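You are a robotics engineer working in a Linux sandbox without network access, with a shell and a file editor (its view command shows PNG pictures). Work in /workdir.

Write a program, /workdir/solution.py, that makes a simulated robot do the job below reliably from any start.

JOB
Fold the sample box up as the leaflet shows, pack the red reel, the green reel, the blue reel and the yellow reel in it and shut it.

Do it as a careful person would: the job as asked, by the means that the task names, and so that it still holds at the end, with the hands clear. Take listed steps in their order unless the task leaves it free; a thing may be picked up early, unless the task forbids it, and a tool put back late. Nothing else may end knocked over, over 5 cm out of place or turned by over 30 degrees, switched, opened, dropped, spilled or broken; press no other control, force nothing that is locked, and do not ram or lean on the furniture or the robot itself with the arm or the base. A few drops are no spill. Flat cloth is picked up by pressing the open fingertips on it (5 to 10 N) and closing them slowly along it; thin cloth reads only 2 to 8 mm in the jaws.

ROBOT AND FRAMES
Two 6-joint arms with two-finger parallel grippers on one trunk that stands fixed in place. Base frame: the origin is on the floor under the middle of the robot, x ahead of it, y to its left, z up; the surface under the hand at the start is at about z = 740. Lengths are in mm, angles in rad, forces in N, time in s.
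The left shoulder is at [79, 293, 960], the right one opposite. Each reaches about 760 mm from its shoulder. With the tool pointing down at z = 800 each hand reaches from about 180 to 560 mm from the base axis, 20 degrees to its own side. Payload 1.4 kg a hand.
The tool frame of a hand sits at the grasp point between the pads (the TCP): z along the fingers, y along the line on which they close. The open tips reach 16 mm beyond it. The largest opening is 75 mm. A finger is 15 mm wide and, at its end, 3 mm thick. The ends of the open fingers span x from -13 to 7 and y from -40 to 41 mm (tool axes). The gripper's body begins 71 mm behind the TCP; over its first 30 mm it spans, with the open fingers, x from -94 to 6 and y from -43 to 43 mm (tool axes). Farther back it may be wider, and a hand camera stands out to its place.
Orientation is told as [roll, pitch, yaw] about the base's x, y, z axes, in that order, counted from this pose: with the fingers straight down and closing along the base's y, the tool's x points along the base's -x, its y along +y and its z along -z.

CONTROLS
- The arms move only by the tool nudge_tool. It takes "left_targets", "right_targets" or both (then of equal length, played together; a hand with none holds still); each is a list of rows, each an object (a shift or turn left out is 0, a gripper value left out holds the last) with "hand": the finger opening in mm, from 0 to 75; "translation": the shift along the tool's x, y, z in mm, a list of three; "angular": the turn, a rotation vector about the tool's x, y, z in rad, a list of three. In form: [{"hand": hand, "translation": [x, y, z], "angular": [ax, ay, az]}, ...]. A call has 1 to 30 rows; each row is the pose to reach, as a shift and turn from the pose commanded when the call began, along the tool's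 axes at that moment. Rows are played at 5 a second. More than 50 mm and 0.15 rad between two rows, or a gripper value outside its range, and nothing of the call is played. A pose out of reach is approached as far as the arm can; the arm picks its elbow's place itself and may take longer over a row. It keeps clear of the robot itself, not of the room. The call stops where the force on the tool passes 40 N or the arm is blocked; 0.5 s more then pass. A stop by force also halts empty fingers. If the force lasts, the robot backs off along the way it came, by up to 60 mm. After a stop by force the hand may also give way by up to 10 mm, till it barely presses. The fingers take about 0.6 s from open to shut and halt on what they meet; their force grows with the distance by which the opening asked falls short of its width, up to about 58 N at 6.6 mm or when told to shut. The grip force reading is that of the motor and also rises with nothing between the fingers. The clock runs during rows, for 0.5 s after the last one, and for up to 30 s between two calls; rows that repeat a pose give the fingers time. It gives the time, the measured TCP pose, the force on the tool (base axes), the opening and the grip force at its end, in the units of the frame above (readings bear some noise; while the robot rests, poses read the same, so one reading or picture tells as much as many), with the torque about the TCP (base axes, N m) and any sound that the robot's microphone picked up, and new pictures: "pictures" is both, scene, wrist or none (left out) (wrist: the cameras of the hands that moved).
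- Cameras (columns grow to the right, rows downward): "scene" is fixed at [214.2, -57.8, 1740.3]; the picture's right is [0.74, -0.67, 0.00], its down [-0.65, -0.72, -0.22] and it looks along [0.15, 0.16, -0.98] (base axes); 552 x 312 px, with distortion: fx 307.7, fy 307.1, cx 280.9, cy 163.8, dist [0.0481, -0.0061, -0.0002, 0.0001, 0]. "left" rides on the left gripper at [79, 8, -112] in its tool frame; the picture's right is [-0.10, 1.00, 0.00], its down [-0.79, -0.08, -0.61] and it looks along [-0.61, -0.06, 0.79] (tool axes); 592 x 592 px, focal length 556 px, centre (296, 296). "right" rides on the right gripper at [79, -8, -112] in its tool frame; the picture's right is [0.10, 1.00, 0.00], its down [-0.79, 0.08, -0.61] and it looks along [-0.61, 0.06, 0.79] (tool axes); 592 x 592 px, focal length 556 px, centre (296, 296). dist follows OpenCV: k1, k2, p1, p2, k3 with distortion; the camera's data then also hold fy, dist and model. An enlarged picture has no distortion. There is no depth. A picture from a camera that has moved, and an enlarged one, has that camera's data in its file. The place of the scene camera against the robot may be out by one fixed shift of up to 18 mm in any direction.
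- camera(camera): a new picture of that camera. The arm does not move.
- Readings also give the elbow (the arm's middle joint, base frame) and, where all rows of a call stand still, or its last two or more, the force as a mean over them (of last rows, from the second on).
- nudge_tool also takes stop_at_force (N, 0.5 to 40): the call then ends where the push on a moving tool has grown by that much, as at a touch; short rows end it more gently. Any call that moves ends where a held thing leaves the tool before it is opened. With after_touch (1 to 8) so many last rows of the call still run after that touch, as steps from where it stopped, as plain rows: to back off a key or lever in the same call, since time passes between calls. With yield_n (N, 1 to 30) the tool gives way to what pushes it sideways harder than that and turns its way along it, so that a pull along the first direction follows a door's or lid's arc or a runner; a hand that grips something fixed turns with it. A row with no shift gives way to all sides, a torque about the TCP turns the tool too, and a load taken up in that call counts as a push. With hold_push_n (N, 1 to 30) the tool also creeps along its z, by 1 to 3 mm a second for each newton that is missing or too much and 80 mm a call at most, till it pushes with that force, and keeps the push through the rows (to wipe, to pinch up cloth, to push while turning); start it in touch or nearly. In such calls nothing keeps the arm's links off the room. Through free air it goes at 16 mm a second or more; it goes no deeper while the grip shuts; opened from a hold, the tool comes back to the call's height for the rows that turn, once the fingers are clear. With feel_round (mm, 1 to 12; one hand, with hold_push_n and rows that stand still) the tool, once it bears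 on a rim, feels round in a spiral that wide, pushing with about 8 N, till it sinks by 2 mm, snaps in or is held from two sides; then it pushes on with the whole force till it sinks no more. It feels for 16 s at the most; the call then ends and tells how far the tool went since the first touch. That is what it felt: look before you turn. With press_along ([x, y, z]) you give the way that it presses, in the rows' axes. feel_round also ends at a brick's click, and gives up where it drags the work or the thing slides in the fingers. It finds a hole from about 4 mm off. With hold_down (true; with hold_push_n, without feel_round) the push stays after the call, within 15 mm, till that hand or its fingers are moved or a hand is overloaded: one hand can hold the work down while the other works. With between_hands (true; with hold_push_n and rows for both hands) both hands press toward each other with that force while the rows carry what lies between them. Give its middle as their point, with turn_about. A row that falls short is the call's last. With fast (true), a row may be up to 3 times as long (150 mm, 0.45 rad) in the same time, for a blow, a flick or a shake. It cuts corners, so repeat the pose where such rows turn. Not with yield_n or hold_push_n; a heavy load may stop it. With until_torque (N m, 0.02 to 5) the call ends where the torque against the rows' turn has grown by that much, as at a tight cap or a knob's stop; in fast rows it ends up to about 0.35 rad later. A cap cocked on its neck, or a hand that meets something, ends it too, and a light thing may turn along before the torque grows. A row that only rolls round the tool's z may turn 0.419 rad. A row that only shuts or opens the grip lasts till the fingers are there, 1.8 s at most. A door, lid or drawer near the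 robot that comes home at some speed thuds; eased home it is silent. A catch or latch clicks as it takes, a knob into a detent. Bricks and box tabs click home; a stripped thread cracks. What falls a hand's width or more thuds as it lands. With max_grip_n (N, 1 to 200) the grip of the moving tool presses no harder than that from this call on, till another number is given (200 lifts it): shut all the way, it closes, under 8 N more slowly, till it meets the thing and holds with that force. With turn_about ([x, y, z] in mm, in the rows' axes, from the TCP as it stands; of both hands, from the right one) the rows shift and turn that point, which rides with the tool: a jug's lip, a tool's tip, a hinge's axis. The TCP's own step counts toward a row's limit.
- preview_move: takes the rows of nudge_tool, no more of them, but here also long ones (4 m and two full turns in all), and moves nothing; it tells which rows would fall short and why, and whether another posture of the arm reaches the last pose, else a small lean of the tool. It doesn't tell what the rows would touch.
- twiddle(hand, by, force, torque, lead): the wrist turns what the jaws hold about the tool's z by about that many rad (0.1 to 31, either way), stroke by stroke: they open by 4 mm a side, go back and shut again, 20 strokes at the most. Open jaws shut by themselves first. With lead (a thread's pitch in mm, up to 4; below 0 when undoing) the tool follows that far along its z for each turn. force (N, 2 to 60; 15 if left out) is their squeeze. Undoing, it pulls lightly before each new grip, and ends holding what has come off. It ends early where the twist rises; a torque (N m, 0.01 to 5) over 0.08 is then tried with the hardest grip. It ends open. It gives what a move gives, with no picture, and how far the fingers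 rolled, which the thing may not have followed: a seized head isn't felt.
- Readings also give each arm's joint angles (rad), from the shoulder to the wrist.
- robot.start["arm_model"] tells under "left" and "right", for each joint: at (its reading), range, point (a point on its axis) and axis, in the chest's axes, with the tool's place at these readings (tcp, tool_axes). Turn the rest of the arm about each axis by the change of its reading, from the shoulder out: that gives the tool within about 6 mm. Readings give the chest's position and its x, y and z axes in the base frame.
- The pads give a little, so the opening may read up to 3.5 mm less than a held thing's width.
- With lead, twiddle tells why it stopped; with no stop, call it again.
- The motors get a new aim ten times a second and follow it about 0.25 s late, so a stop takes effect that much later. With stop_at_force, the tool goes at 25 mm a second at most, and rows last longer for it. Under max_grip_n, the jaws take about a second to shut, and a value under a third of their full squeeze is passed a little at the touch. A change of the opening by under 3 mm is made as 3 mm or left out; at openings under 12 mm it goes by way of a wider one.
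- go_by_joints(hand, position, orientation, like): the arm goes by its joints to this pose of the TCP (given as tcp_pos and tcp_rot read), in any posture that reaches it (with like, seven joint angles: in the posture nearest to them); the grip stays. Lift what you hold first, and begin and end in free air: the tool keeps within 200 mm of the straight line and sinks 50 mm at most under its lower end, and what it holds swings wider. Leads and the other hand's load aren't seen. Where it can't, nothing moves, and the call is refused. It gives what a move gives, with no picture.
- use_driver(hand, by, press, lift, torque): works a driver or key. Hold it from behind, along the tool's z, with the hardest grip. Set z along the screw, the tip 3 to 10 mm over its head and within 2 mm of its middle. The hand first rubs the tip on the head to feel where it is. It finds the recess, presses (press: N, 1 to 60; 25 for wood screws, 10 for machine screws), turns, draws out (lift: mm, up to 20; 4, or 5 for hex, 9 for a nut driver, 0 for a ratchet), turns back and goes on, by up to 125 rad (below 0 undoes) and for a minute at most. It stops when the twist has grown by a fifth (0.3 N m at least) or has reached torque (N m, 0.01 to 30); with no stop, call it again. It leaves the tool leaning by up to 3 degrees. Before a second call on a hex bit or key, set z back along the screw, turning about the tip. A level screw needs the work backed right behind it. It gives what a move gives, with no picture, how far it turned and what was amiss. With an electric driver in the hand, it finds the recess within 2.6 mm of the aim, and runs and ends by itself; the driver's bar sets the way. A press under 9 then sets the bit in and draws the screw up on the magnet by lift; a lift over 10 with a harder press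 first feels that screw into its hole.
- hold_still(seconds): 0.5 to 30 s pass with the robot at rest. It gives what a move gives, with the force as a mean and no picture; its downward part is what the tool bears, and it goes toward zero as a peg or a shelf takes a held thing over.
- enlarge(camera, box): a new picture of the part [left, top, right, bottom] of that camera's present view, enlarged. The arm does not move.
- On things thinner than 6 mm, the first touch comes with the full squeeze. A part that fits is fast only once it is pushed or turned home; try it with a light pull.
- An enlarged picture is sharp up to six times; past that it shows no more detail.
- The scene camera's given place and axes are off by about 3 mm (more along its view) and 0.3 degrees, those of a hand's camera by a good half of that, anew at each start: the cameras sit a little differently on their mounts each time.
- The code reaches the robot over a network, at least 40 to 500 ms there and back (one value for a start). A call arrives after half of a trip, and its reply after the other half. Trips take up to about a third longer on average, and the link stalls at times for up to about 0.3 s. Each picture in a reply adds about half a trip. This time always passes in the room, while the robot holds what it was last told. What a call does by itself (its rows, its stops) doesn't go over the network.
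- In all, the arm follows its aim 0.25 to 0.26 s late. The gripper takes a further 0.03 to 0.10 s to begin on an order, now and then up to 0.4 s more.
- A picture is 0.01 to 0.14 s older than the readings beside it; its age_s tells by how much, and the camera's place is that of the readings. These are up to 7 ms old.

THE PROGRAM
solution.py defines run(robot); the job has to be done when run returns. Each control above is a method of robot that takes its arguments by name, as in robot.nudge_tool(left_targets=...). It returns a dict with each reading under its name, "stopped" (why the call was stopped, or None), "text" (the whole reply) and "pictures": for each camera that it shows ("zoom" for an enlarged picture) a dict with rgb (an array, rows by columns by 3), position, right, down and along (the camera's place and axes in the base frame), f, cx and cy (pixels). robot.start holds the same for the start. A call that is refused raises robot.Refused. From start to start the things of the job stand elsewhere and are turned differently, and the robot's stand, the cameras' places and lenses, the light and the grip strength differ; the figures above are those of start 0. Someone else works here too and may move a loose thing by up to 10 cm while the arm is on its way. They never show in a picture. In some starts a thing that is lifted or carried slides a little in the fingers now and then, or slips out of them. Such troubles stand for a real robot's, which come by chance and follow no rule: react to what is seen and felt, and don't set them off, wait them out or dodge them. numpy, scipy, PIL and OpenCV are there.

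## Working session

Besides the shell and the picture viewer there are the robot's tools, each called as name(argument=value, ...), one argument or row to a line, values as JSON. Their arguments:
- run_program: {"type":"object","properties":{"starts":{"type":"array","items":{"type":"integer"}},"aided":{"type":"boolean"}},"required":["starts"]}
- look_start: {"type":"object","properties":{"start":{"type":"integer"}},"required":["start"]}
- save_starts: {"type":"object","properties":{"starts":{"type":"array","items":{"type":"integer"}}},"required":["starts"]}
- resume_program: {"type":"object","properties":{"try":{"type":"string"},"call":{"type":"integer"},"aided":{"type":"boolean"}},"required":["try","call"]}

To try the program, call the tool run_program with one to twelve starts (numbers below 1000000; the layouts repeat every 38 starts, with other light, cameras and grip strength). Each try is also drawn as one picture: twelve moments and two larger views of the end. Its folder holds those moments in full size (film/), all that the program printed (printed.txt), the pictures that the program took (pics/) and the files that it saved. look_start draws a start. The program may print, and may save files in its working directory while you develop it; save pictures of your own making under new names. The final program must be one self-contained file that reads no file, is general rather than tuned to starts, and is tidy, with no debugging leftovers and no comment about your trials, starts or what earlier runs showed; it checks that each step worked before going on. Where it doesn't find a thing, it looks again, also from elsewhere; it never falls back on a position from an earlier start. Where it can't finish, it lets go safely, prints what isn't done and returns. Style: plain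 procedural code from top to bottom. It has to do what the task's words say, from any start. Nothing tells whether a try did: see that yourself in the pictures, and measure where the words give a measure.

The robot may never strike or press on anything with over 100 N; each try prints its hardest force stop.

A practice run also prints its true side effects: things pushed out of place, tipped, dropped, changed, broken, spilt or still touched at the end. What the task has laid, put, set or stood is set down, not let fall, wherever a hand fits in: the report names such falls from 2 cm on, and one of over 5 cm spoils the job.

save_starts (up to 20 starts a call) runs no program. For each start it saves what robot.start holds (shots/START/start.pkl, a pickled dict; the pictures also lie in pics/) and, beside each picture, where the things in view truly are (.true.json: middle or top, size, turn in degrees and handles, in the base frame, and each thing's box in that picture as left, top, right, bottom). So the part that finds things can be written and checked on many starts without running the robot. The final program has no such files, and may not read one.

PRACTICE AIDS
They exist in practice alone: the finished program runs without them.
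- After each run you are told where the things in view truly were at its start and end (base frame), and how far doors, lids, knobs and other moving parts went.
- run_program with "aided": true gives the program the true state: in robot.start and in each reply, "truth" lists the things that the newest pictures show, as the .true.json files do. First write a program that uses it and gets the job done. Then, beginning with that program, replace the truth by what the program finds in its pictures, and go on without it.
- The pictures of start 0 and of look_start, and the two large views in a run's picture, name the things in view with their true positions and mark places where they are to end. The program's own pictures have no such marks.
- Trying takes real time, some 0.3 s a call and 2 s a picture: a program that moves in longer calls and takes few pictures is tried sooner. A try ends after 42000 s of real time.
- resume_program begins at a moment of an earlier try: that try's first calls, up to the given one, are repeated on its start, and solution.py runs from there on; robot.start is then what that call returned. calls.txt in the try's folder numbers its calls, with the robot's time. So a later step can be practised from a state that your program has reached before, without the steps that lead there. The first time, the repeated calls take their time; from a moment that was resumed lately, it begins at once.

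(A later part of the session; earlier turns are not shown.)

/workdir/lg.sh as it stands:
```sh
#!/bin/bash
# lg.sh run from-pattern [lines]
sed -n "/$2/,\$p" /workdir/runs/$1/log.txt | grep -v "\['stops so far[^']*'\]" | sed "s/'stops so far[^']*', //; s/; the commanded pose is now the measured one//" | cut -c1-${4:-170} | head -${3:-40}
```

```bash
cd /workdir; cat src/c_z_front.py src/c_zy_reels.py src/c_zz_lid.py
```

```text
# ---------------------------------------------------------------- the front wall

AHEAD = (381, 387, 397)


def swung(w, pitch, shift, push, twist):
    """A waypoint carried along with the box, which is tipped nose down about its front crease and shifted."""
    R, centre = turn(with_box(Y), -np.radians(pitch)), in_box(-71.6, 0, 0)
    return way(centre + R @ (w['at'] - centre) + with_box(X) * shift, R @ w['axes'], w['tip'], with_box(push), w['jaw'],
               twist=with_box(-Y) * twist)


def break_front():
    """Takes the box by a side wall and tips it on to its nose, so that the table bends the front wall up."""
    def side(angle, h=12, jaw=0, lean=-.25):
        return on_side(angle, -48, h, jaw, lean)

    def tipped(degrees, load=1):
        shift = max(nearest, np.interp(degrees, [5, 30, 56], [345, 395, 445])) - now.box[0]
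        down, twist = np.interp(degrees, [0, 15, 30], [6, 6, 4]), np.interp(degrees, [0, 10, 25], [100, 500, 300])
        return swung(side(84), degrees, shift, load * np.array([1.5 * (15 < degrees < 56), 0, -down]), load * twist)

    nearest = np.clip(now.first_x - 20, AHEAD[1], 435)       # the front wall has to be over the table, as it was at first
    take_side(-48, 12, -.25)
    move(step=10, left=[side(84), tipped(0, 0)])
    move(left=[tipped(a) for a in np.linspace(0, 68, 24)])
    move(left=[tipped(a, np.interp(a, [34, 68], [0, .8])) for a in np.linspace(68, 0, 18)])
    now.box = berth(AHEAD)
    move(step=10, left=[side(84), side(84, jaw=30), side(84, 75, 30, 0)])


def course(keys, step):
    """Rows of numbers a step apart along the line through the key rows, measured by their first two columns."""
    keys = np.array(keys, float)
    length = np.r_[0, np.linalg.norm(np.diff(keys[:, :2], axis=0), axis=1).cumsum()]
    return np.column_stack([np.interp(np.linspace(0, length[-1], int(length[-1] / step) + 2), length, column) for column in keys.T])


def roll_front():
    """While the left hand holds the box, the right one stands the front wall up and wipes the inner wall over."""
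    def pad(u, z, jaw=40, roll=.1):
        axes = turn(Y, roll) @ facing(np.pi / 2, np.interp(u, [-154, -84], [.3, .68]))
        return way(in_box(u, -46, z), with_box(axes), (4, jaw / 2, 16), jaw=jaw)

    def behind(angle, back=0, up=0):
        depth, roll, a = np.interp(angle, [45, 90], [13, 24]), np.interp(angle, [50, 90], [-.1, .1]), np.radians(angle)
        return pad(-73 - 102 * np.cos(a) - depth * np.tan(roll) - back, 1.4 + 102 * np.sin(a) - depth + up, 40, roll)

    rest = now.folds['front']
    wipe = [(-72, 80, 40), (-62, 79, 40), (-53, 73, 40), (-47, 63, 40), (-44, 53, 40), (-43, 44, 25), (-43, 38, 15)]
    take_side(10)
    move(step=10, left=[dict(on_side(92, 10), push=-UP * push) for push in (5, 16)])
    move(step=12, options=dict(max_grip_n=200), right=travel('right', behind(rest, 9, 50)) + [behind(rest, 9), behind(rest)])
    work('right', [behind(angle) for angle in np.linspace(rest + 3, 90, 12)], 'left', 6)
    work('right', [pad(*row) for row in course(wipe, 3.5)], 'left')
    move(right=stay('right', -UP * 6), left=stay('left', -UP * 10))
    now.folds['left side'] = 88
    let_side_go(10)


def pinch(angle, roll=.12, clear=0, up=0, push=0, shut=False):
    """The left hand astride the front wall, with its far fingertip on the inner wall."""
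    a = np.radians(angle)
    u, z = -66 + 35 * np.cos(a) + 1.5 * np.sin(a), 51.5 - 35 * np.sin(a) + 1.5 * np.cos(a)
    jaw = (u + 73.5) * np.cos(roll) + (50 - z) * np.sin(roll) + clear
    axes = with_box(turn(Y, roll) @ facing(-np.pi / 2, .55))
    return way(in_box(u, 42, z + up), axes, (6, jaw / 2, 16), -UP * push, 0 if shut else jaw)


def turn_inner_down():
    """The left hand's far fingertip takes the inner wall over from the right hand and turns it down."""
    move(step=12, options=dict(max_grip_n=25), left=travel('left', pinch(22, 0, 16, 40), 860) + [pinch(22, 0, 16)])
    move(left=[pinch(a, .05, 12, push=np.interp(a, [22, 30], [0, 4])) for a in (26, 30, 34)], right=stay('right', -UP * 2))
    lift_off('right', 60)
    park('right')
    for a in np.arange(38, 84, 6):
        move(left=pinch(a, .12, np.interp(a, [34, 52], [12, 0]), push=4))


def set_tabs():
    """A rolling pinch drives the inner wall down, harder and harder till its tabs click into their slots."""
    for force, push in (25, 7), (35, 13), (45, 19), (55, 25):
        grip('left', pinch(90, push=4), force)
        for roll in .2, .28, .36:
            if 'click' not in now.sounds:
                move(left=dict(pinch(90, roll, up=-(roll - .12) * 12, push=push, shut=True), rows=3))
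        if 'click' in now.sounds:
            break
    move(left=[pinch(90, .12, shut=True), pinch(90, 0, 25), pinch(90, 0, 25, 70)])


def press_top():
    """Presses the rolled top of the front wall level."""
    def top(z, push=0):
        return way(in_box(-68, 0, z), with_box(facing(0, .05)), (0, 0, 16), -UP * push, 60)

    move(left=travel('left', top(70), 850))
    move(step=6, left=[top(52), top(52, 20), top(52, 20)])
    move(left=[top(52), top(80)])


LOCKED = {'front': 90, 'top': 88, 'inner': 92, 'left side': 90, 'right side': 90, 'left front ear': 90, 'right front ear': 90}


def close_front():
    for _ in range(3):
        if 'click' in now.sounds:
            break
        get_ready('left', (325, 376, 397) if now.folds.get('front', 0) < 15 else AHEAD, (-100, 30, 150, 0), 'left side', 'front')
        if now.folds['front'] < 15:
            break_front()
            now.folds['front'] = 30
        else:
            roll_front()
            turn_inner_down()
            set_tabs()
    if 'click' not in now.sounds:
        raise Trouble('the tabs have not clicked')
    now.folds.update(LOCKED)
    survey('left', OVERVIEW)
    press_top()



# ---------------------------------------------------------------- the reels

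REEL_WIDTH, REEL_TOP = 54, 23
# Reel: its hue, the hand on its side and its place in the box.
REELS = {'red': (0, 'left', (37, 31)), 'green': (135, 'left', (-15, 31)),
         'blue': (222, 'right', (37, -31)), 'yellow': (46, 'right', (-15, -31))}


def spot_reels(view):
    """Where a hand's camera sees reels: each is found by its dark hole and named by the hue round that."""
    eye, axes = pose = camera_pose(view)
    middle, steps = eye + axes[:, 2] * (TABLE + REEL_TOP - eye[2]) / axes[2, 2], np.arange(-280, 280, .8)
    grid = np.stack(np.meshgrid(middle[0] + steps, middle[1] + steps, TABLE + REEL_TOP), -1)[:, :, 0]
    pixels = project(view, pose, grid)
    plan = sample(cv2.GaussianBlur(np.float32(view['rgb']), (0, 0), .8), pixels)
    seen, bright = sample(np.float32(past_fingers(view)), pixels) > .99, plan.max(2)
    radius = np.hypot(*np.mgrid[-26:27, -26:27])
    rim = cv2.erode(np.where(seen, bright, 255), np.uint8(np.abs(radius - 11) < .7), borderValue=0)
    holes = cv2.erode(np.uint8(seen), np.uint8(radius < 7), borderValue=0) & (rim > 1.7 * cv2.blur(bright, (5, 5)) + 12)
    found, face = [], (radius > 10) & (radius < 26)
    for column, row in cv2.connectedComponentsWithStats(holes)[3][1:]:
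        around, shown = (cv2.getRectSubPix(image, radius.shape, (column, row))[face] for image in (plan, np.float32(seen)))
        hue, saturation, _ = cv2.cvtColor(around[None, shown > .5] / 255, cv2.COLOR_RGB2HSV)[0].T
        for colour, (own, _, _) in REELS.items():
            like = (saturation > (.32 if colour == 'yellow' else .15)) & (np.abs((hue - own + 180) % 360 - 180) < (13 if own < 90 else 30))
            if like.mean() > .6:
                found.append((saturation @ like, colour, grid[0, 0, :2] + .8 * np.array([column, row])))
    return {colour: spot for _, colour, spot in sorted(found, key=lambda candidate: candidate[0])}


def at_reel(spot, heading, up=0, back=0, jaw=None, push=0):
    """The fingers on both sides of a reel, leaning so that they take up least room, and away from the robot when near it."""
    axes = turn(Y, np.clip((255 - spot[0]) / 120, 0, .15)) @ facing(heading, .35)
    return way([*spot[:2], TABLE + 9 + up], axes, (0, 0, 16 + back), -UP * push, jaw)


def search(hand, *colours):
    """Looks for reels on a hand's side of the table and in the box, and tells where they are."""
    found = {}
    for x, y in (370, 300), (270, 300), (450, 400), (450, 200), (300, 420), (300, 180), (520, 300), (330, 40), (450, 40):
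        look_at(hand, [x, SIDE[hand] * y, TABLE], 200)
        found.update(spot_reels(shoot(hand)))
        if found.keys() >= set(colours):
            return [found[colour] for colour in colours]
    raise Trouble(f'the {" or ".join(colours)} reel is not to be seen')


def platform_gap(w):
    """How far the open gripper and its camera stay from the platform that the arms stand on."""
    edges = np.array([[(7, 41, 16), (7, 64, -60)], [(-8, 41, 16), (-80, 64, -60)], [(-80, 64, -60), (-94, 64, -75)],
                      [(7, 64, -60), (7, 72, -100)], [(86, 45, -108), (100, 20, -125)], [(86, 45, -108), (7, 20, -100)]])
    points = np.linspace(edges[:, 0], edges[:, 1], 12).reshape(-1, 3)
    x, _, z = ((np.r_[points, points * [1, -1, 1]] - w['tip']) @ w['axes'].T + w['at']).T
    return np.maximum(x - 164, z - 856).min()


def approach(hand, spot, attempt):
    """A heading and an opening with which the hand can take a reel; outside the box another heading at each attempt."""
    u, v, _ = ([*spot, TABLE] - in_box(0, 0, 0)) @ turn(UP, now.box[2])
    if max(abs(u), abs(v)) < 70:
        return now.box[2] - SIDE[hand] * np.pi / 2 * (abs(v) > 40), 64
    reach, gaps = spot - now.arms[hand].points[0][:2], {}
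    for roll in 0, .7, -.7, 1.2, -1.2, 1.5, -1.5, 1.8, -1.8:
        heading = np.arctan2(reach[1], reach[0]) - SIDE[hand] * roll
        ways = [at_reel(spot, heading, *offset) for offset in ((0, 0), (22, 0), (0, 75), (90, 0))]
        if all(in_reach(hand, w) for w in ways):
            gaps[heading] = min(12, *map(platform_gap, ways))
    if not gaps:
        raise Trouble(f'a reel at {spot.round()} is out of reach')
    best = [heading for heading, gap in gaps.items() if gap > max(gaps.values()) - 3]
    return best[attempt % len(best)], 75


def pick(hand, colour, spot, attempt):
    """Looks at a reel from close by until it is under the fingers and takes it; tells whether it is held."""
    for _ in range(4):
        heading, jaw = approach(hand, spot, attempt)
        move(settle=2, **{hand: travel(hand, at_reel(spot, heading, 0, 75, jaw), 835)})
        last, spot = spot, spot_reels(shoot(hand)).get(colour)
        if spot is None:
            spot, = search(hand, colour)
        elif np.linalg.norm(spot - last) < 12:
            move(step=15, **{hand: [at_reel(spot, heading, 22), at_reel(spot, heading)]})
            width = grip(hand, at_reel(spot, heading), 25)
            if abs(width - REEL_WIDTH + 1) < 5:
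                now.arms[hand].load_from = at_reel(spot, heading)
                move(step=15, **{hand: at_reel(spot, heading, 70)})
                return opening(hand) > REEL_WIDTH - 6
            move(**{hand: [at_reel(spot, heading, jaw=jaw), at_reel(spot, heading, 70)]})
            break
    return False


def put(hand, u, v):
    """Lowers the held reel where there is room, slides it to its place and lets go."""
    heading, start = now.box[2], in_box(u - 12, v, 0)
    move(**{hand: travel(hand, at_reel(start, heading, 65), 835)})
    move(step=8, **{hand: [at_reel(start, heading, 1), at_reel(in_box(u, v, 0), heading, 0), at_reel(in_box(u, v, 0), heading, -1, push=1)]})
    now.arms[hand].load_from = None
    jaw = now.arms[hand].goal['jaw'] = opening(hand) + 7
    move(step=12, **{hand: [dict(at_reel(in_box(u, v, 0), heading, jaw=jaw), rows=3), at_reel(in_box(u, v, 0), heading, 70)]})


def pack(colour):
    _, hand, place = REELS[colour]
    for attempt in range(6):
        seen = [spots[colour] for spots in map(spot_reels, get_ready(hand, (345, 371, 385), OVERVIEW)) if colour in spots]
        spot = (seen or search(hand, colour))[-1]
        if np.linalg.norm(spot - in_box(*place, 0)[:2]) < 11:
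            return park(hand)
        if pick(hand, colour, spot, attempt):
            put(hand, *place)
    raise Trouble(f'the {colour} reel is not in its place')


# ---------------------------------------------------------------- the lid

LID_LOOK = (20, 48, 220, -1.15, .4)
AJAR = {'back': 87, 'lid': 75}                               # hides whatever the lid may hide once it has been brought over


def break_back():
    """Takes the lid by a wing and stands it up once, while the other hand holds the box down."""
    def wing(back, jaw=0, h=26):
        R, shift = panel_pose('left wing', {**now.folds, 'back': back})
        return way(in_box(*(R @ [175, 76.9 + h, 0] + shift)), with_box(facing(0, np.interp(back, [0, 85], [.2, 1.1]))), (-2, 0, 4), jaw=jaw)

    start = now.folds['back']
    park('left')
    hold_down('right', -10, -24, 20, 24, .7)
    move(left=travel('left', wing(start, 40, 66), 815))
    move(step=12, left=wing(start, 40))
    grip('left', wing(start), 8)
    now.folds['back'] = 36
    work('left', [wing(angle) for angle in np.arange(start + 4, 89, 4)], 'right', 5)
    ease_off('left', [wing(angle) for angle in np.arange(84, 38, -4)], 'right')
    move(left=[wing(38, 30), wing(38, 30, 85)])
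    lift_off('right')
    park('right')


def raise_lid():
    now.folds['lid'] = 0
    for _ in range(3):
        if now.folds.setdefault('back', 0) <= 22:
            get_ready('left', (345, 358, 364), OVERVIEW)
            break_back()
        survey('left', LID_LOOK, 'back')
        if now.folds['back'] > 22:
            return park('left')
    raise Trouble('the lid does not stay up')


def behind_lid(back, lid, clear=0, up=0):
    """The left hand's far pad behind the lid's far end."""
    R, shift = panel_pose('lid', {'back': back, 'lid': lid})
    angle = back + lid
    down = R @ [-20, 0, 0] if angle > 90 else np.array([0, 0, -np.interp(angle, [45, 80], [14, 20])])
    axes = with_box(facing(np.interp(angle, [30, 60], [-1.45, -np.pi / 2]), np.interp(angle, [30, 80], [.95, .65])))
    return way(in_box(*(R @ [250.7, 30, -CARD / 2] + shift + down + [clear, 0, up])), axes, (4, 31, 16), jaw=62)


def over_corner(lid, tuck, inside=38, along=27, up=0):
    """The left hand's far fingertip on the lid, so far inside its end, and the near one so far along the tuck."""
    folds = {'back': 90, 'lid': lid, 'tuck': tuck}
    far, near = (R @ [250.7 + offset, 18, -CARD / 2] + shift
                 for offset, (R, shift) in ((-inside, panel_pose('lid', folds)), (along, panel_pose('tuck', folds))))
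    du, _, dz = far - near - UP * up
    jaw = np.hypot(du, dz)
    return way(in_box(*near) + UP * up, with_box(turn(Y, -np.arctan2(dz, du)) @ facing(-np.pi / 2, .7)), (4, -jaw / 2, 16), jaw=jaw)


def on_lid(lid, up=0):
    """The left hand's far fingertip on the lid, with the near one clear of the front wall."""
    R, shift = panel_pose('lid', {'back': 90, 'lid': lid})
    axes = with_box(turn(Y, .12) @ facing(-np.pi / 2, .65))
    return way(in_box(*(R @ [250.7 - 38, 18, -CARD / 2] + shift + UP * up)), axes, (4, 33, 16), jaw=66)


def stop(u, v=-8, z=36):
    """The right hand's shut fingers beside the box, leaning away from its middle."""
    roll = np.clip(u / 130, -.5, .55) * np.interp(v, [-110, -30], [.6, 1])
    return way(in_box(u, v, z), with_box(turn(Y, roll) @ facing(np.pi / 2, .75)), (4, np.sign(u) * 3, 16), jaw=0)


def push_lid(ways, most, backed=False):
    """Takes the left hand through waypoints; where the right one backs the box, they follow as far as that one gives way."""
    for w in ways:
        for _ in range(3):
            paths = dict(left=dict(w, push=needed_push('left', most)))
            if backed:
                paths['right'] = dict(stop(73, 10), push=needed_push('right', most))
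                paths['left']['at'] = w['at'] - with_box(X) * np.clip(lag('right') @ with_box(X), -8, 0)
            move(**paths)
            if np.linalg.norm(lag('left')) < 4:
                break
        if np.linalg.norm(lag('left')) > 24:
            raise Trouble('the lid has caught on something')


def swing_lid():
    """The left hand brings the lid over, while the right one keeps the box from sliding."""
    back, lid = now.folds['back'], now.folds['lid']
    path = [behind_lid(min(90, angle - lid), max(lid, angle - 90)) for angle in np.arange(back + lid + 3, 155, 3)]
    early = max(0, len(path) - 8)
    grip('right', now.arms['right'].goal, 15)
    if early:
        move(step=12, right=travel('right', stop(-83, z=70), 850) + [stop(-83), stop(-75)])
    move(step=15, left=travel('left', behind_lid(back, lid, 14, 40), 930) + [behind_lid(back, lid, 14), behind_lid(back, lid)])
    now.folds.update(AJAR)
    push_lid(path[:early], 4)
    move(right=[stop(-80, -12), stop(-83, -60, 45), stop(-80, -110, 70)] if early else travel('right', stop(0, -130, 90), 850))
    push_lid(path[early:], 4)


def tuck_in():
    """The right hand backs the box while the left one turns the tuck in and takes it down behind the inner wall."""
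    push = now.arms['left'].goal['push']
    move(left=[dict(over_corner(67, 68, 20, 31, up), push=push, rows=3) for up in (9, 0)])
    move(step=20, right=[stop(90, -110, 70), stop(90, 10, 45)])
    move(step=5, right=[stop(81, 10), stop(73, 10)])
    push_lid([over_corner(66, *pose) for pose in np.linspace((74, 22, 31), (104, 38, 28), 6)], 12, True)
    for tuck in 110, 120, 130:
        push_lid([over_corner(lid, tuck) for lid in range(66, 79, 2)], 12, True)
        if lag('left')[2] > -6:
            break
    else:
        raise Trouble('the tuck does not go in')
    push = UP * min(-3, now.arms['left'].goal['push'][2] - 1)
    move(left=[dict(w, push=push, rows=4) for w in (over_corner(78, 90, up=5), over_corner(80, 72, up=10), on_lid(84))],
         right=dict(stop(73, 10), rows=4))
    move(right=[stop(88, 10), stop(90, -110, 70)])
    park('right')


def press_lid(start, push):
    """Presses the lid down flush and lets it go slowly."""
    push_lid([on_lid(angle) for angle in [*np.arange(start + 2, 90, 2), 90, 90]], 10)
    move(left=[dict(on_lid(90), push=now.arms['left'].goal['push'] - UP * push, rows=3), dict(on_lid(90), rows=6)])
    move(step=3, left=on_lid(90, 20))
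    lift_off('left', 50)


def read_lid(views, creases):
    """Sets the back wall and the lid to the state that fits the pictures best: open if reels show, else held by the tuck."""
    if max(len(spot_reels(view)) for view in views) > 1:
        states = [dict(back=back, lid=lid) for back in range(24, 60, 3) for lid in range(0, 60, 2)]
        names, slack = [name for name in PANELS if hangs_on(name, creases)], [0]
    else:
        states = [dict(back=87, lid=lid) for lid in range(73, 98, 2)]
        names, slack = panels_without(()), [(x, 0, heading) for x in range(-18, 11, 2) for heading in np.radians(range(-2, 3))]
    scores = np.array([support(views, names, state, ('top', 'lid', 'tuck', 'right wing'), slack) for state in states])
    if scores.max() < np.median(scores) + 6:
        return False
    now.folds.update(states[scores.argmax()])
    return True


def shut_lid():
    place = 364, 371, 379
    for attempt in range(8):
        if now.folds['lid'] < 15:
            get_ready('left', place, OVERVIEW)
        else:
            survey('left', LID_LOOK, 'back', 'lid', read=read_lid)
        park('left')
        angle = now.folds['back'] + now.folds['lid']
        if angle > 176:
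            return
        if angle < 150 and not is_at(place):
            shift_box(berth(place), -50)
        elif angle < 166:
            swing_lid()
            tuck_in()
            press_lid(84, 0)
        else:
            move(step=10, left=travel('left', on_lid(angle - 90, 25), 860) + [on_lid(angle - 90)])
            now.folds.update(AJAR)
            press_lid(angle - 90, 2 * attempt)
        park('left')
    raise Trouble('the lid does not stay shut')
```

```bash
cd /workdir; cat src/y_aid.py; cat src/e0.py; ls runs/143_start55; cut -c1-220 runs/143_start55/log.txt | head -70
```

```text
# ================================================================ development aids
import pickle, os, time
np.set_printoptions(precision=2, suppress=True, linewidth=190)
NAMES = {'inner wall': 'inner', 'wall top': 'top', 'front wall': 'front', 'back wall': 'back', 'left lid wing': 'left wing', 'right lid wing': 'right wing', 'lid flap': 'tuck'}
_call = call
now.count = 0; now.truth = []; now.shots = []
MOCK = bool(os.environ.get('MOCK'))
import builtins
def print(*a, **k):
    if MOCK or not QUIET or str(a[0]).startswith(('Trying', 'Not done', 'The box', 'Letting')): builtins.print(*a, **k)
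    if not MOCK:
        with open('log.txt', 'a') as f: builtins.print(*a, file=f, **k)
QUIET = False
def call(control, **a):
    r = _call(control, **a); now.count += 1
    if r.get('truth'): now.truth = list({**{t['name']: t for t in now.truth}, **{t['name']: t for t in r['truth']}}.values())
    odd = [l for l in r['text'].split('\n') if not l.startswith(('left_', 'right_', 'chest', 't:', 'left joints', 'right joints', 'stops so far')) and l.strip()]
    if odd and control == 'nudge_tool': print('   TEXT', now.count, odd)
    return r
def note(*a):
    if not MOCK: print('  .', *a)
def true_box():
    if MOCK and now.box is not None: return now.box
    for t in now.truth:
        if t['name'] == 'sample box': return np.array([t['centre'][0], t['centre'][1], np.radians((t['yaw'] + 180) % 180 - 90)])
    return now.box
def true_folds():
    out = {}
    for t in now.truth:
        if 'now' in t and t['name'].startswith('sample box '):
            n = t['name'][11:]; out['tuck' if 'tuck' in n else NAMES.get(n, n)] = t['now']
    return out
def scene(): call('camera', camera='scene')
def zoom(u=0, v=0, size=200):
    c = call('camera', camera='scene')['pictures']['scene']; d = (in_box(u, v, 20) - c['position']) @ np.column_stack([c['right'], c['down'], c['along']])
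    x, y = c['f'] * d[:2] / d[2] + [c['cx'], c['cy']]; k = size * c['f'] / d[2]
    return call('enlarge', camera='scene', box=[int(max(0, x - k * 1.3)), int(max(0, y - k * .75)), int(x + k * 1.3), int(y + k * .75)])['pictures']['zoom']
def state(tag, *hands, look=True):
    if MOCK: return
    if look: scene()
    s = f'{tag} #{now.count}'
    for h in hands:
        w = now.arms[h].goal; p, R = tool_pose(h)
        s += f" {h[0]} e{(turn(UP, now.box[2]).T @ (p + R @ w['tip'] - w['at'])).round().astype(int).tolist()} F{np.round(now.reply[h + '_force']).astype(int).tolist()} o{opening(h)} g{now.reply[h + '_grasp_force']:.0f}".replace(', ', ',')
    b = [t for t in now.truth if t['name'] == 'sample box']
    if b: s += f" | {b[0]['centre'][0]:.0f},{b[0]['centre'][1]:.0f},{b[0]['centre'][2]:.0f} y{b[0]['yaw'] + 90:.0f} t{b[0]['tilt']}"
    seen = vars(now).setdefault('shown', {}); new = {n: a for n, a in true_folds().items() if abs(a - seen.get(n, 0)) > 1.5}; seen.update(new)
    s += ' ' + ' '.join((''.join(w[0] for w in n.split()) if ' ' in n else n) + f'={a:.0f}' for n, a in sorted(new.items()))
    print(s)
def save(name):
    if MOCK: return
    pickle.dump({k: v for k, v in vars(now).items() if k not in ('robot', 'shots')}, open(f'ck{now.count}.pkl', 'wb'))
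def restore(robot, path):
    vars(now).update(pickle.load(open(path if '/' in path else f'/workdir/ck/{path}.pkl', 'rb'))); now.robot = robot
    for a in now.arms.values(): a.load_from = None; a.limits[2, 0] = LEAST_ELBOW
    if MOCK: robot.adopt(now)
    elif abs(robot.start['t'] - now.reply['t']) > .8: print('RESUME MISMATCH', robot.start['t'], now.reply['t'])
short = lambda n: ''.join(w[0] for w in n.split()) if ' ' in n else n
def wrap(name, after=None, before=None):
    f = globals()[name]
    def g(*a, **k):
        if before: before(*a, **k)
        r = f(*a, **k)
        if after: after(r, *a, **k)
        return r
    globals()[name] = g
def boxerr():
    e = (now.box - true_box()) * [1, 1, 57.3]; return f"{now.box[0]:.0f},{now.box[1]:.0f},{now.box[2] * 57.3:.0f} err {e[0]:.1f},{e[1]:.1f},{e[2]:.1f}"
def after_survey(r, hand, look, *creases, **k):
    t = true_folds(); print(f'  see #{now.count}', hand[0], boxerr(), ' '.join(f"{short(n)}={now.folds[n]:.0f}({t.get(n, np.nan):.0f})" for n in creases), len(r))
    pickle.dump(dict(views=[{k: x for k, x in v.items() if k != 'maps'} for v in r], creases=creases, folds=now.before, true=t, box=true_box(), after=(now.box, dict(now.folds))), open(f'survey{now.count}.pkl', 'wb'))
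    for n in creases:
        if n in t and abs(now.folds[n] - t[n]) > 5 and t[n] > -5:
            print('  WRONG', n)
            if CHEAT: now.folds[n] = t[n]
CHEAT = False
def before_step(what, *a):
    now.step = [j[0] for j in JOB].index(what); print(f'== {now.step} {what} #{now.count}'); save('')
def resume(robot, path, first=None, last=99):
    restore(robot, path)
    for task in JOB[now.step if first is None else first:last + 1]:
        if not attempt(*task): return print('FAILED')
wrap('attempt', before=before_step)
if not MOCK:
    wrap('survey', after_survey, lambda *a, **k: vars(now).update(before=dict(now.folds), truth=[]))
    wrap('locate', lambda r: print('  locate', boxerr()))
    wrap('place_box', lambda r, *a: r or print('  no fit', now.count))
    wrap('read_creases', lambda r, v, n: r or print('  no angle', n, now.count))
    wrap('read_lid', lambda r, v, n: r or print('  no lid', now.count))
    wrap('match_outline', lambda r, *a: r or print('  no match', now.count))
    wrap('find_tray', lambda r, h: print('  tray', r[0].round(), [t['centre'][:2] for t in now.truth if 'tray' in t['name']]))
    wrap('fit_errors', lambda r, *a: setattr(now, 'misses', r))
    wrap('calibrate', lambda r, h: print('  cal', len(now.misses), round(max(now.misses), 2), boxerr()))
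else:
    import sys
    def match_outline(*a): return True
    def fit_errors(*a): return [0]
    def locate(): now.box = true_box()
    study = lambda hand: shoot(hand); read_lid = lambda v, c: now.folds.update(back=87, lid=92) or True; read_creases = lambda v, c: [now.folds.setdefault(n, 0) for n in c] or True
    def place_box(view, *a):
        if os.environ.get('OFF'):
            e = np.array(eval(os.environ['OFF'])); p = vars(now).get('place')
            if p and is_at(p): now.box = np.array([p[1 + int(e[0])], berth(p)[1] + e[1] * 13, e[2] * .041])
        view['box'] = now.box
        return True
    wrap('get_ready', before=lambda h, p, *a: setattr(now, 'place', p))
    wrap('set_tabs', lambda r: setattr(now, 'sounds', 'click'))
    now.put = {}
    wrap('put', lambda r, hand, u, v: now.put.update({c: (u, v) for c in REELS if REELS[c][2] == (u, v)}))

_leaning = leaning
def leaning(arm, w, q, lo, hi):
    r = _leaning(arm, w, q, lo, hi); p, R = true_pose(arm, r[0]); a = np.linalg.norm(vector(R @ w['axes'].T))
    if a > .03 and vars(now).get('leant') != now.count: now.leant = now.count; print('   lean', now.count, round(a, 2), r[1], w['at'].round(), r[0])
    return r

def room(hand, w):
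    arm = now.arms[hand]; p = w['at'] - w['axes'] @ w['tip']; q = posture(hand, p, w['axes']); q, miss = inverse(arm, p, w['axes'], q)
    r = np.minimum(q - arm.limits[:, 0], arm.limits[:, 1] - q)
    return f'{r.min():5.2f}j{r.argmin()}' if miss < 1 else '  far  '
if MOCK:
    lag = lambda hand: np.zeros(3)
    needed_push = lambda hand, most: np.zeros(3)
    if os.environ.get('NOPUSH'): STIFFNESS = STIFFNESS * 1000

def tab(tag, *hands):
    if MOCK: return
    f = {}
    for c in ('scene', 'right', 'left'):
        call('camera', camera=c); f.update(true_folds())
        if c == 'scene': state(tag, *hands, look=False)
        if {'front', 'top', 'inner'} <= set(f): break
    if {'front', 'top', 'inner'} <= set(f):
        R, s = panel_pose('inner', f); print('      f/t/i', f['front'], f['top'], f['inner'], 'tab', (R @ [-173.9, 0, 0] + s)[[0, 2]].round(1))
    else: print(f)

RECT = {'base': (-71.6, 71.5, -81.5, 81.5), 'front': (-119.7, -71.6, -81.8, 81.8), 'top': (-126.4, -119.7, -78.2, 78.2), 'inner': (-171, -126.4, -77, 77),
        'back': (71.5, 119.6, -80.8, 80.8), 'lid': (119.6, 250.7, -76.9, 76.9), 'tuck': (250.7, 290.2, -65, 65), 'left side': (-68.2, 68.2, 81.5, 128.1),
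        'left front ear': (-127, -68.2, 84, 126.4), 'left back ear': (68.2, 122.6, 84, 126.4), 'left wing': (150, 235, 76.9, 115.8)}
RECT.update({n.replace('left', 'right'): (a, b, -d, -c) for n, (a, b, c, d) in RECT.items() if 'left' in n})
def hull_points(o):
    t = np.linspace(0, 1, 39)[:, None]; out = []
    for s in 1, -1:
        a = np.array([[7, o / 2, 16], [7, o / 2 + 3, 16], [-8, o / 2 + 3, 16], [-8, o / 2, 16]]); b = np.array([[7, o / 2, -60], [7, o / 2 + 27, -60], [-80, o / 2 + 27, -60], [-80, o / 2, -60]])
        for i in range(4):
            for k in np.linspace(0, 1, 7)[:-1]:
                out.append(((a[i] * (1 - k) + a[(i + 1) % 4] * k) * (1 - t) + (b[i] * (1 - k) + b[(i + 1) % 4] * k) * t) * [1, s, 1])
    g = lambda x, y, z: np.stack(np.meshgrid(x, y, z), -1).reshape(-1, 3)
    w = max(o / 2 + 27, 43)
    out += [g(np.linspace(-94, 7, 18), np.linspace(-w, w, 18), [-62, -75]), g([-60, -30, 7], np.linspace(-65, 65, 20), [-80, -100]), g(np.linspace(60, 100, 8), np.linspace(-30, 30, 10), [-105, -125])]
    return np.concatenate(out)
def clearance(p, R, o, folds, limit=12):
    P = (hull_points(o) @ R.T + p - in_box(0, 0, 0)) @ turn(UP, now.box[2]); H = hull_points(o); out = {}
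    for n, (a, b, c, d) in RECT.items():
        Q, s = panel_pose(n, folds); L = (P - s) @ Q
        e = np.abs(L - [(a + b) / 2, (c + d) / 2, 0]) - [(b - a) / 2, (d - c) / 2, 1.4]
        dist = np.linalg.norm(e.clip(0), axis=1) + e.max(1).clip(max=0)
        if dist.min() < limit: out[n] = f'{dist.min():.0f}@{H[dist.argmin()].round().astype(int).tolist()}'.replace(' ', '')
    if P[:, 2].min() < limit: out['table'] = f'{P[:, 2].min():.0f}'
    return out
def clear_way(w, folds, o=None, limit=12): return clearance(w['at'] - w['axes'] @ w['tip'], w['axes'], w['jaw'] if o is None else o, {**now.folds, **folds}, limit)

_shoot = shoot
def shoot(hand):
    v = _shoot(hand)
    if not MOCK:
        now.shots.append(dict(view=v, arms=pickle.loads(pickle.dumps(now.arms)), box=now.box, folds=dict(now.folds), truth=now.truth, first_x=now.first_x, trays=now.trays, count=now.count, caller=[f.name for f in __import__('traceback').extract_stack()[-8:]]))
        pickle.dump(now.shots.pop(), open(f'view{now.count}.pkl', 'wb'))
    return v
if MOCK:
    def spot_reels(view):
        r = [np.array(t['centre'][:2]) for f in ('scene', 'left', 'right') for t in __import__('json').load(open(f"/workdir/shots/{__import__('sys').argv[1]}/pics/000_{f}.true.json"))['things'] if t['name'] == 'reel']
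        r = sorted({tuple(p) for p in r}, key=lambda p: -p[1])
        return {c: in_box(*now.put[c], 0)[:2] if c in now.put else np.array(p) for c, p in zip(REELS, r)}
    _grip = grip
    def grip(hand, w, force):
        o = _grip(hand, w, force)
        if w['tip'][2] == 16 and abs(w['at'][2] - 749) < .1: o = now.reply[hand + '_opening'] = now.arms[hand].goal['jaw'] = 53
        return o
def restore_view(robot, path):
    v = pickle.load(open(path, 'rb')); now.robot, now.reply = robot, robot.start
    now.arms, now.box, now.folds, now.count, now.truth, now.first_x = v['arms'], v['box'], v['folds'], v['count'], v['truth'], v.get('first_x') or v['box'][0]
    for a in now.arms.values(): a.load_from = None; a.limits[2, 0] = LEAST_ELBOW
    now.trays = v.get('trays', [])
    if MOCK: robot.adopt(now)
def trace(*hands, cams=('scene',), every=1):
    """state after each move"""
    global move
    plain = vars(trace).setdefault('plain', move)
    def traced(**k):
        try: plain(**k)
        finally:
            trace.n += 1
            if not MOCK and trace.n % every == 0:
                for c in cams: call('camera', camera=c)
                state('   ', *hands, look=False)
    trace.n = 0; move = traced if hands else plain
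def after(robot, run, n):
    """resumes right after the survey that ended at call n"""
    restore_view(robot, f'/workdir/runs/{run}/view{n}.pkl'); s = pickle.load(open(f'/workdir/runs/{run}/survey{n}.pkl', 'rb'))
    now.box, now.folds = s.get('after', (np.mean([v['box'] for v in s['views']], axis=0), {**now.folds, **{c: s['true'][c] for c in s['creases']}}))

def tip(panel='tuck', chain=('back', 'lid', 'tuck'), end=290.2):
    if MOCK: return
    now.truth = []
    for c in 'scene', 'left', 'right':
        call('camera', camera=c); f = true_folds()
        if set(chain) <= set(f): break
    state('  ', 'left', 'right', look=False)
    R, s = panel_pose(panel, f); print('       ', [f.get(k) for k in chain], 'tip', (R @ [end, 0, 0] + s)[[0, 2]].round(1), 'push', now.arms['left'].goal['push'].round(1))
def tabtip(): tip('inner', ('front', 'top', 'inner'), -173.9)

def trace_lid(every=1):
    global push_lid
    plain = push_lid
    def push_lid(ways, most, backed=False):
        for i, w in enumerate(ways):
            try: plain([w], most, backed)
            finally:
                if not MOCK and (backed and i % every == 0 or i == len(ways) - 1):
                    now.truth = []
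                    call('camera', camera='left'); f = true_folds()
                    if 'back' not in f or 'lid' not in f: scene()
                    f = true_folds(); now.shown = {**vars(now).get('shown', {}), **f}
                    state(f'{i} {now.arms["left"].goal["push"].round()} {now.arms["right"].goal["push"].round()[0]} {[round(f.get(n, 0)) for n in ("back", "lid", "tuck")]}', 'left', 'right', look=False)
if not MOCK:
    for n, hs in (('break_crease', ()), ('sweep', ()), ('break_ear', ()), ('break_front', ()), ('roll_front', ('right',)), ('turn_inner_down', ('left',)), ('set_tabs', ()), ('swing_lid', ('left',)), ('tuck_in', ('left',))):
        wrap(n, lambda r, *a, n=n, hs=hs: state('    ' + n, *hs))
    wrap('swing_lid', lambda r: save(''))
CHEAT = False
QUIET = True
calls.txt
ck2.pkl
film
film.png
log.txt
pics
printed.txt
solution.py
survey101.pkl
survey113.pkl
survey177.pkl
survey189.pkl
survey201.pkl
survey213.pkl
survey225.pkl
survey237.pkl
survey301.pkl
survey313.pkl
survey325.pkl
survey337.pkl
survey349.pkl
survey361.pkl
survey46.pkl
survey66.pkl
survey77.pkl
survey89.pkl
view101.pkl
view11.pkl
view111.pkl
view113.pkl
view13.pkl
view133.pkl
view135.pkl
view137.pkl
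view139.pkl
view141.pkl
view143.pkl
view146.pkl
view149.pkl
view15.pkl
view151.pkl
view153.pkl
view155.pkl
view157.pkl
view159.pkl
view162.pkl
view165.pkl
view167.pkl
view169.pkl
view17.pkl
view172.pkl
view175.pkl
view177.pkl
view187.pkl
view189.pkl
view199.pkl
view20.pkl
view201.pkl
view211.pkl
view213.pkl
view223.pkl
view225.pkl
view23.pkl
view235.pkl
view237.pkl
view25.pkl
view257.pkl
view259.pkl
view261.pkl
view263.pkl
view265.pkl
view267.pkl
view27.pkl
view270.pkl
view273.pkl
view275.pkl
view277.pkl
view279.pkl
view281.pkl
view283.pkl
view286.pkl
view289.pkl
view29.pkl
view291.pkl
view293.pkl
view296.pkl
view299.pkl
view301.pkl
view31.pkl
view311.pkl
view313.pkl
view323.pkl
view325.pkl
view335.pkl
view337.pkl
view34.pkl
view347.pkl
view349.pkl
view359.pkl
view36.pkl
view361.pkl
view38.pkl
view41.pkl
view44.pkl
view46.pkl
view56.pkl
view58.pkl
view60.pkl
view64.pkl
view66.pkl
view7.pkl
view75.pkl
view77.pkl
view87.pkl
view89.pkl
view9.pkl
view99.pkl
== 0 lay the blank ready #2
  locate 422,12,29 err -3.5,-2.5,0.5
  cal 12 1.49 428,24,29 err 1.8,9.4,1.4
  tray [453. 416.] [[416.0, -244.0], [458.0, 406.0]]
  tray [ 426. -237.] [[416.0, -244.0], [458.0, 406.0]]
  see #46 l 429,24,30 err 2.7,9.3,1.5  2
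  no fit 56
  no fit 58
  no fit 60
  locate 390,-32,18 err -3.0,-2.5,1.0
  see #66 l 397,-22,19 err 4.4,8.1,1.5  2
  see #77 l 369,-8,10 err 3.2,8.1,1.2  2
  see #89 l 369,-8,10 err 3.2,8.3,1.1  2
  see #101 l 369,-8,10 err 3.1,8.4,1.1  2
  see #113 l 369,-8,10 err 3.0,8.3,1.0  2
Trying to lay the blank ready: the box does not stay in its place.
  locate 362,-18,9 err -3.5,-1.5,0.0
  no match 149
  cal 13 0.78 369,-9,10 err 2.9,7.3,1.0
  tray [451. 416.] [[416.0, -245.0], [458.0, 406.0]]
  tray [ 418. -241.] [[416.0, -245.0], [458.0, 406.0]]
  see #177 l 370,-9,10 err 3.7,6.9,1.1  2
  see #189 l 369,-9,10 err 4.4,7.4,0.9  2
  see #201 l 370,-9,10 err 3.7,7.5,0.9  2
  see #213 l 370,-9,10 err 4.1,7.3,0.8  2
  see #225 l 370,-9,10 err 3.9,7.2,1.7  2
  see #237 l 370,-9,10 err 3.7,7.5,1.5  2
Trying to lay the blank ready: the box does not stay in its place.
  locate 362,-18,9 err -3.5,-1.5,1.0
  cal 14 0.94 370,-8,10 err 3.7,7.8,1.7
  tray [451. 417.] [[416.0, -245.0], [458.0, 406.0]]
  tray [ 422. -241.] [[416.0, -245.0], [458.0, 406.0]]
  see #301 l 370,-8,10 err 4.3,7.5,1.7  2
  see #313 l 370,-8,10 err 4.0,7.9,1.6  2
  see #325 l 370,-8,10 err 4.4,8.0,1.5  2
  see #337 l 370,-8,10 err 4.4,7.7,1.5  2
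  see #349 l 370,-8,9 err 4.3,7.8,1.4  2
  see #361 l 370,-8,9 err 4.1,8.0,1.3  2
Trying to lay the blank ready: the box does not stay in its place.
Not done: lay the blank ready, fold the left side up, fold the right side up, fold the left ears in, fold the right ears in, roll the front wall over, fold the tuck up, fold the left wing up, fold the right wing up, crea
```

View /workdir/runs/143_start55/film.png

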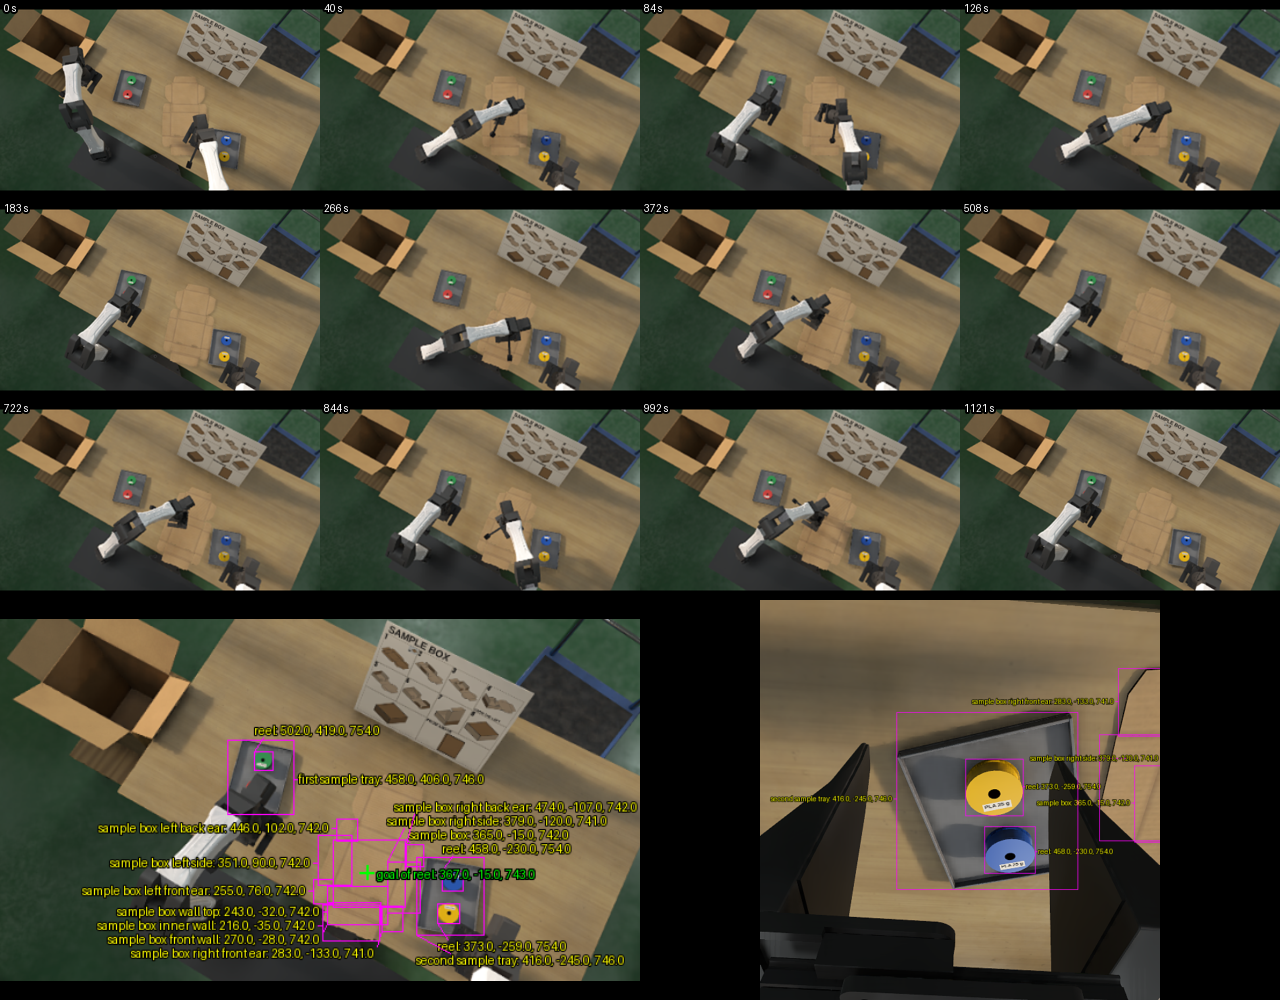

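```bash
cd /workdir; sed -n 76,92p runs/143_start55/calls.txt | cut -c1-260; grep -c "" runs/143_start55/calls.txt; grep -l "stay in its place" runs/*/log.txt runs/*/printed.txt
```

```text
76 228.4 s nudge_tool
77 228.8 s camera
78 238.4 s nudge_tool
79 240.5 s nudge_tool
80 243.2 s nudge_tool
81 246.8 s nudge_tool
82 248.1 s nudge_tool
83 249.3 s nudge_tool
84 250.9 s nudge_tool
85 252.8 s nudge_tool
86 258.5 s nudge_tool
87 258.8 s camera
88 265.9 s nudge_tool
89 266.2 s camera
90 276.0 s nudge_tool
91 278.0 s nudge_tool
92 280.7 s nudge_tool
376
runs/119_start16/log.txt
runs/119_start8/log.txt
runs/135_start13/log.txt
runs/143_start55/log.txt
runs/098_start3/printed.txt
runs/100_start3/printed.txt
runs/111_start12/printed.txt
runs/119_start16/printed.txt
runs/119_start8/printed.txt
runs/135_start13/printed.txt
runs/143_start55/printed.txt
```

```bash
cd /workdir; ./lg.sh 143_start49 '== 14' 40 260; echo; ./lg.sh 143_start38 '== 14' 30 260; echo; ./lg.sh 143_start38 '== 2' 24 200; echo; ./lg.sh 143_start49 '== 5' 24 260
```

```text
== 14 shut the lid #714
  see #718 l 361,7,1 err 16.0,9.9,1.6  2
  see #729 l 371,6,-1 err 14.7,9.5,1.1  2
    swing_lid #784 l e[0,1,2] F[3,1,2] o61.7 g0 | 354,-2,741 y0 t0 back=55 lbe=92 lw=90 lid=59
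   lean 785 0.03 True [461.  -2. 789.] [ 0.39  1.43  0.37  1.38  0.69 -0.94]
   lean 786 0.06 True [458.  15. 782.] [ 0.41  1.45  0.37  1.32  0.68 -0.87]
   TEXT 787 ['stopped in row 6 (right hand): the arm was blocked']
Trying to shut the lid: a move was stopped in row 6 (right hand): the arm was blocked.
   lean 788 0.03 True [468.  15. 798.] [ 0.43  1.44  0.36  1.3   0.68 -0.86]
   lean 792 0.04 True [474.  11. 808.] [ 0.41  1.43  0.35  1.31  0.67 -0.86]
   TEXT 795 ['stopped in row 26 (right hand): the force on the tool passed its limit at 54 N (the readings are from after the stop)']
Letting go: a move was stopped in row 26 (right hand): the force on the tool passed its limit at 54 N (the readings are from after the stop).
  see #799 l 367,6,0 err 18.9,10.4,1.4 back=48(48) lid=40(39) 2
    swing_lid #829 l e[1,0,2] F[0,0,3] o62.3 g0 | 359,0,741 y-2 t0 back=48 lid=64
   lean 830 0.04 True [457.  -0. 789.] [ 0.39  1.43  0.37  1.39  0.69 -0.96]
   TEXT 831 ['right hand out of reach, approached as far as the arm can: row 14 (row 14: joint 4 at its end (1 is at the shoulder); short by 9.0 mm and 0.017 rad)']
Trying to shut the lid: a move fell short.
   lean 834 0.03 True [471. -31. 812.] [ 0.36  1.37  0.44  1.42  0.72 -1.02]
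   lean 838 0.03 True [479. -47. 849.] [ 0.32  1.25  0.53  1.42  0.72 -1.04]
  see #845 l 375,9,-3 err 19.2,10.0,1.5 back=51(50) lid=38(40) 2
    swing_lid #874 l e[1,0,2] F[4,0,1] o62.0 g0 | 358,0,741 y-4 t0 lid=62
   lean 875 0.06 True [466.  15. 785.] [ 0.4   1.44  0.37  1.29  0.68 -0.83]
   lean 876 0.05 True [463.  15. 782.] [ 0.41  1.45  0.37  1.29  0.68 -0.84]
   TEXT 877 ['stopped in row 6 (right hand): the arm was blocked']
Trying to shut the lid: a move was stopped in row 6 (right hand): the arm was blocked.
   lean 878 0.05 True [469.  13. 791.] [ 0.42  1.45  0.37  1.27  0.68 -0.81]
   lean 882 0.05 True [478.  10. 805.] [ 0.41  1.42  0.37  1.27  0.69 -0.81]
Not done: shut the lid.

== 14 shut the lid #700
  see #704 l 362,3,1 err 11.9,3.4,1.6  2
  see #715 l 369,5,-0 err 12.0,2.7,0.5  2
    swing_lid #762 l e[0,1,0] F[4,1,2] o61.6 g0 | 357,4,741 y1 t0 back=52 lbe=90 lw=90 lid=60 rbe=90 tuck=60
   lean 763 0.06 True [459.  14. 785.] [ 0.41  1.4   0.43  1.32  0.68 -0.9 ]
   lean 764 0.05 True [456.  14. 782.] [ 0.41  1.41  0.43  1.33  0.68 -0.91]
   lean 786 0.05 True [457.  14. 776.] [ 0.41  1.43  0.41  1.33  0.68 -0.91]
   TEXT 787 ['stopped in row 7 (right hand): the arm was blocked']
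Trying to shut the lid: a move was stopped in row 7 (right hand): the arm was blocked.
  see #799 l 351,1,-6 err 13.6,2.1,1.0 back=87(87) lid=89(88) 2
  see #817 l 352,-0,-5 err 15.2,0.5,1.8 back=87(87) lid=97(93) 2
The box is folded, packed and shut.

== 2 fold the right side up #156
  see #160 r 351,46,0 err 10.5,4.2,1.1 rs=0(0) 2
  see #173 r 331,46,0 err 10.3,4.0,1.2 rs=0(0) 2
   TEXT 179 ["left hand out of reach, approached as far as the arm can: row 16 (row 16: the arm would meet the robot's body; short by 5.0 mm and 0.017 rad)"]
Trying to fold the right side up: a move fell short.
  see #192 r 331,52,0 err 10.3,3.9,1.1 rs=14(15) 2
    sweep #224 | 321,48,741 y-1 t0 rbe=-12 rfe=-11 rs=84
  see #230 r 331,52,0 err 10.5,4.1,1.2 rs=84(84) 2
  see #243 r 335,31,0 err 10.8,3.5,1.1 rs=84(84) 2
== 3 fold the left ears in #244
  see #248 l 335,31,0 err 11.3,3.5,1.1 ls=84(83) lfe=0(-10) lbe=0(-10) 2
  see #259 l 353,1,0 err 11.2,4.5,1.4 ls=84(83) lfe=2(-10) lbe=0(-10) 2
    break_ear #268 | 342,-3,741 y-1 t0 lfe=32
    break_ear #278 | 342,-3,741 y-1 t0 lbe=28 lfe=94
  see #288 l 354,1,0 err 12.4,3.3,1.4 ls=85(83) lfe=95(94) lbe=92(93) 2
== 4 fold the right ears in #289
  see #293 r 353,1,0 err 11.4,2.9,1.3 rs=85(84) rfe=0(-11) rbe=0(-11) 2
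    break_ear #302 | 342,-3,741 y0 t0 lbe=93 rfe=32
    break_ear #312 | 344,-2,741 y0 t0 rbe=28 rfe=93
  see #322 r 356,1,1 err 11.7,2.9,0.7 rs=85(84) rfe=95(93) rbe=95(94) 2
== 5 roll the front wall over #323
  see #327 l 354,1,1 err 10.4,2.6,0.6 ls=82(83) front=1(0) 2
    break_front #335 | 383,-3,742 y0 t0 front=31 rbe=94
  see #339 l 394,2,0 err 10.7,4.7,0.3 ls=85(84) front=32(31) 2

== 5 roll the front wall over #296
  see #300 l 355,17,-0 err 15.5,10.1,0.9 ls=84(84) front=2(-0) 2
    break_front #308 | 379,-2,742 y-1 t0 front=32 rbe=95
  see #312 l 395,10,1 err 15.6,11.6,1.5 ls=83(84) front=32(32) 2
    roll_front #351 r e[4,-4,-7] F[-3,0,4] o15.2 g0 | 379,0,741 y-1 t0 front=89 inner=49 lfe=93 ls=88 rfe=92 rs=87 top=74
    turn_inner_down #364 l e[1,1,1] F[2,2,10] o21.4 g17 | 378,0,741 y0 t0 front=91 inner=71 ls=90 rs=90 top=89
   TEXT 367 ['heard: click, click']
   TEXT 368 ['stopped in row 4 (left hand): the force on the tool passed its limit at 40 N (the readings are from after the stop)']
Trying to roll the front wall over: a move was stopped in row 4 (left hand): the force on the tool passed its limit at 40 N (the readings are from after the stop).
  see #379 l 405,6,0 err 16.0,11.2,1.5  2
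== 6 fold the tuck up #382
  see #386 l 404,5,1 err 15.3,10.5,1.7  2
  see #398 l 258,32,0 err 16.6,7.5,1.1 tuck=0(0) 2
    break_crease #405 | 239,25,742 y-1 t0 tuck=20
  see #409 l 256,32,0 err 16.8,7.4,1.1 tuck=22(20) 2
    sweep #434 | 239,25,742 y-1 t0 inner=92 lfe=90 rfe=90 top=87 tuck=65
  see #440 l 255,32,0 err 16.2,6.9,1.4 tuck=64(65) 2
== 7 fold the left wing up #441
  see #445 l 255,33,0 err 15.6,8.0,1.4 lw=0(0) 2
    break_crease #452 | 239,26,742 y-1 t0 lw=22
  see #456 l 254,34,1 err 15.1,8.3,1.6 lw=26(22) 2
    sweep #488 | 239,26,742 y-1 t0 lw=93
  see #494 l 256,35,0 err 16.8,8.8,1.5 lw=95(93) 2
== 8 fold the right wing up #495
```

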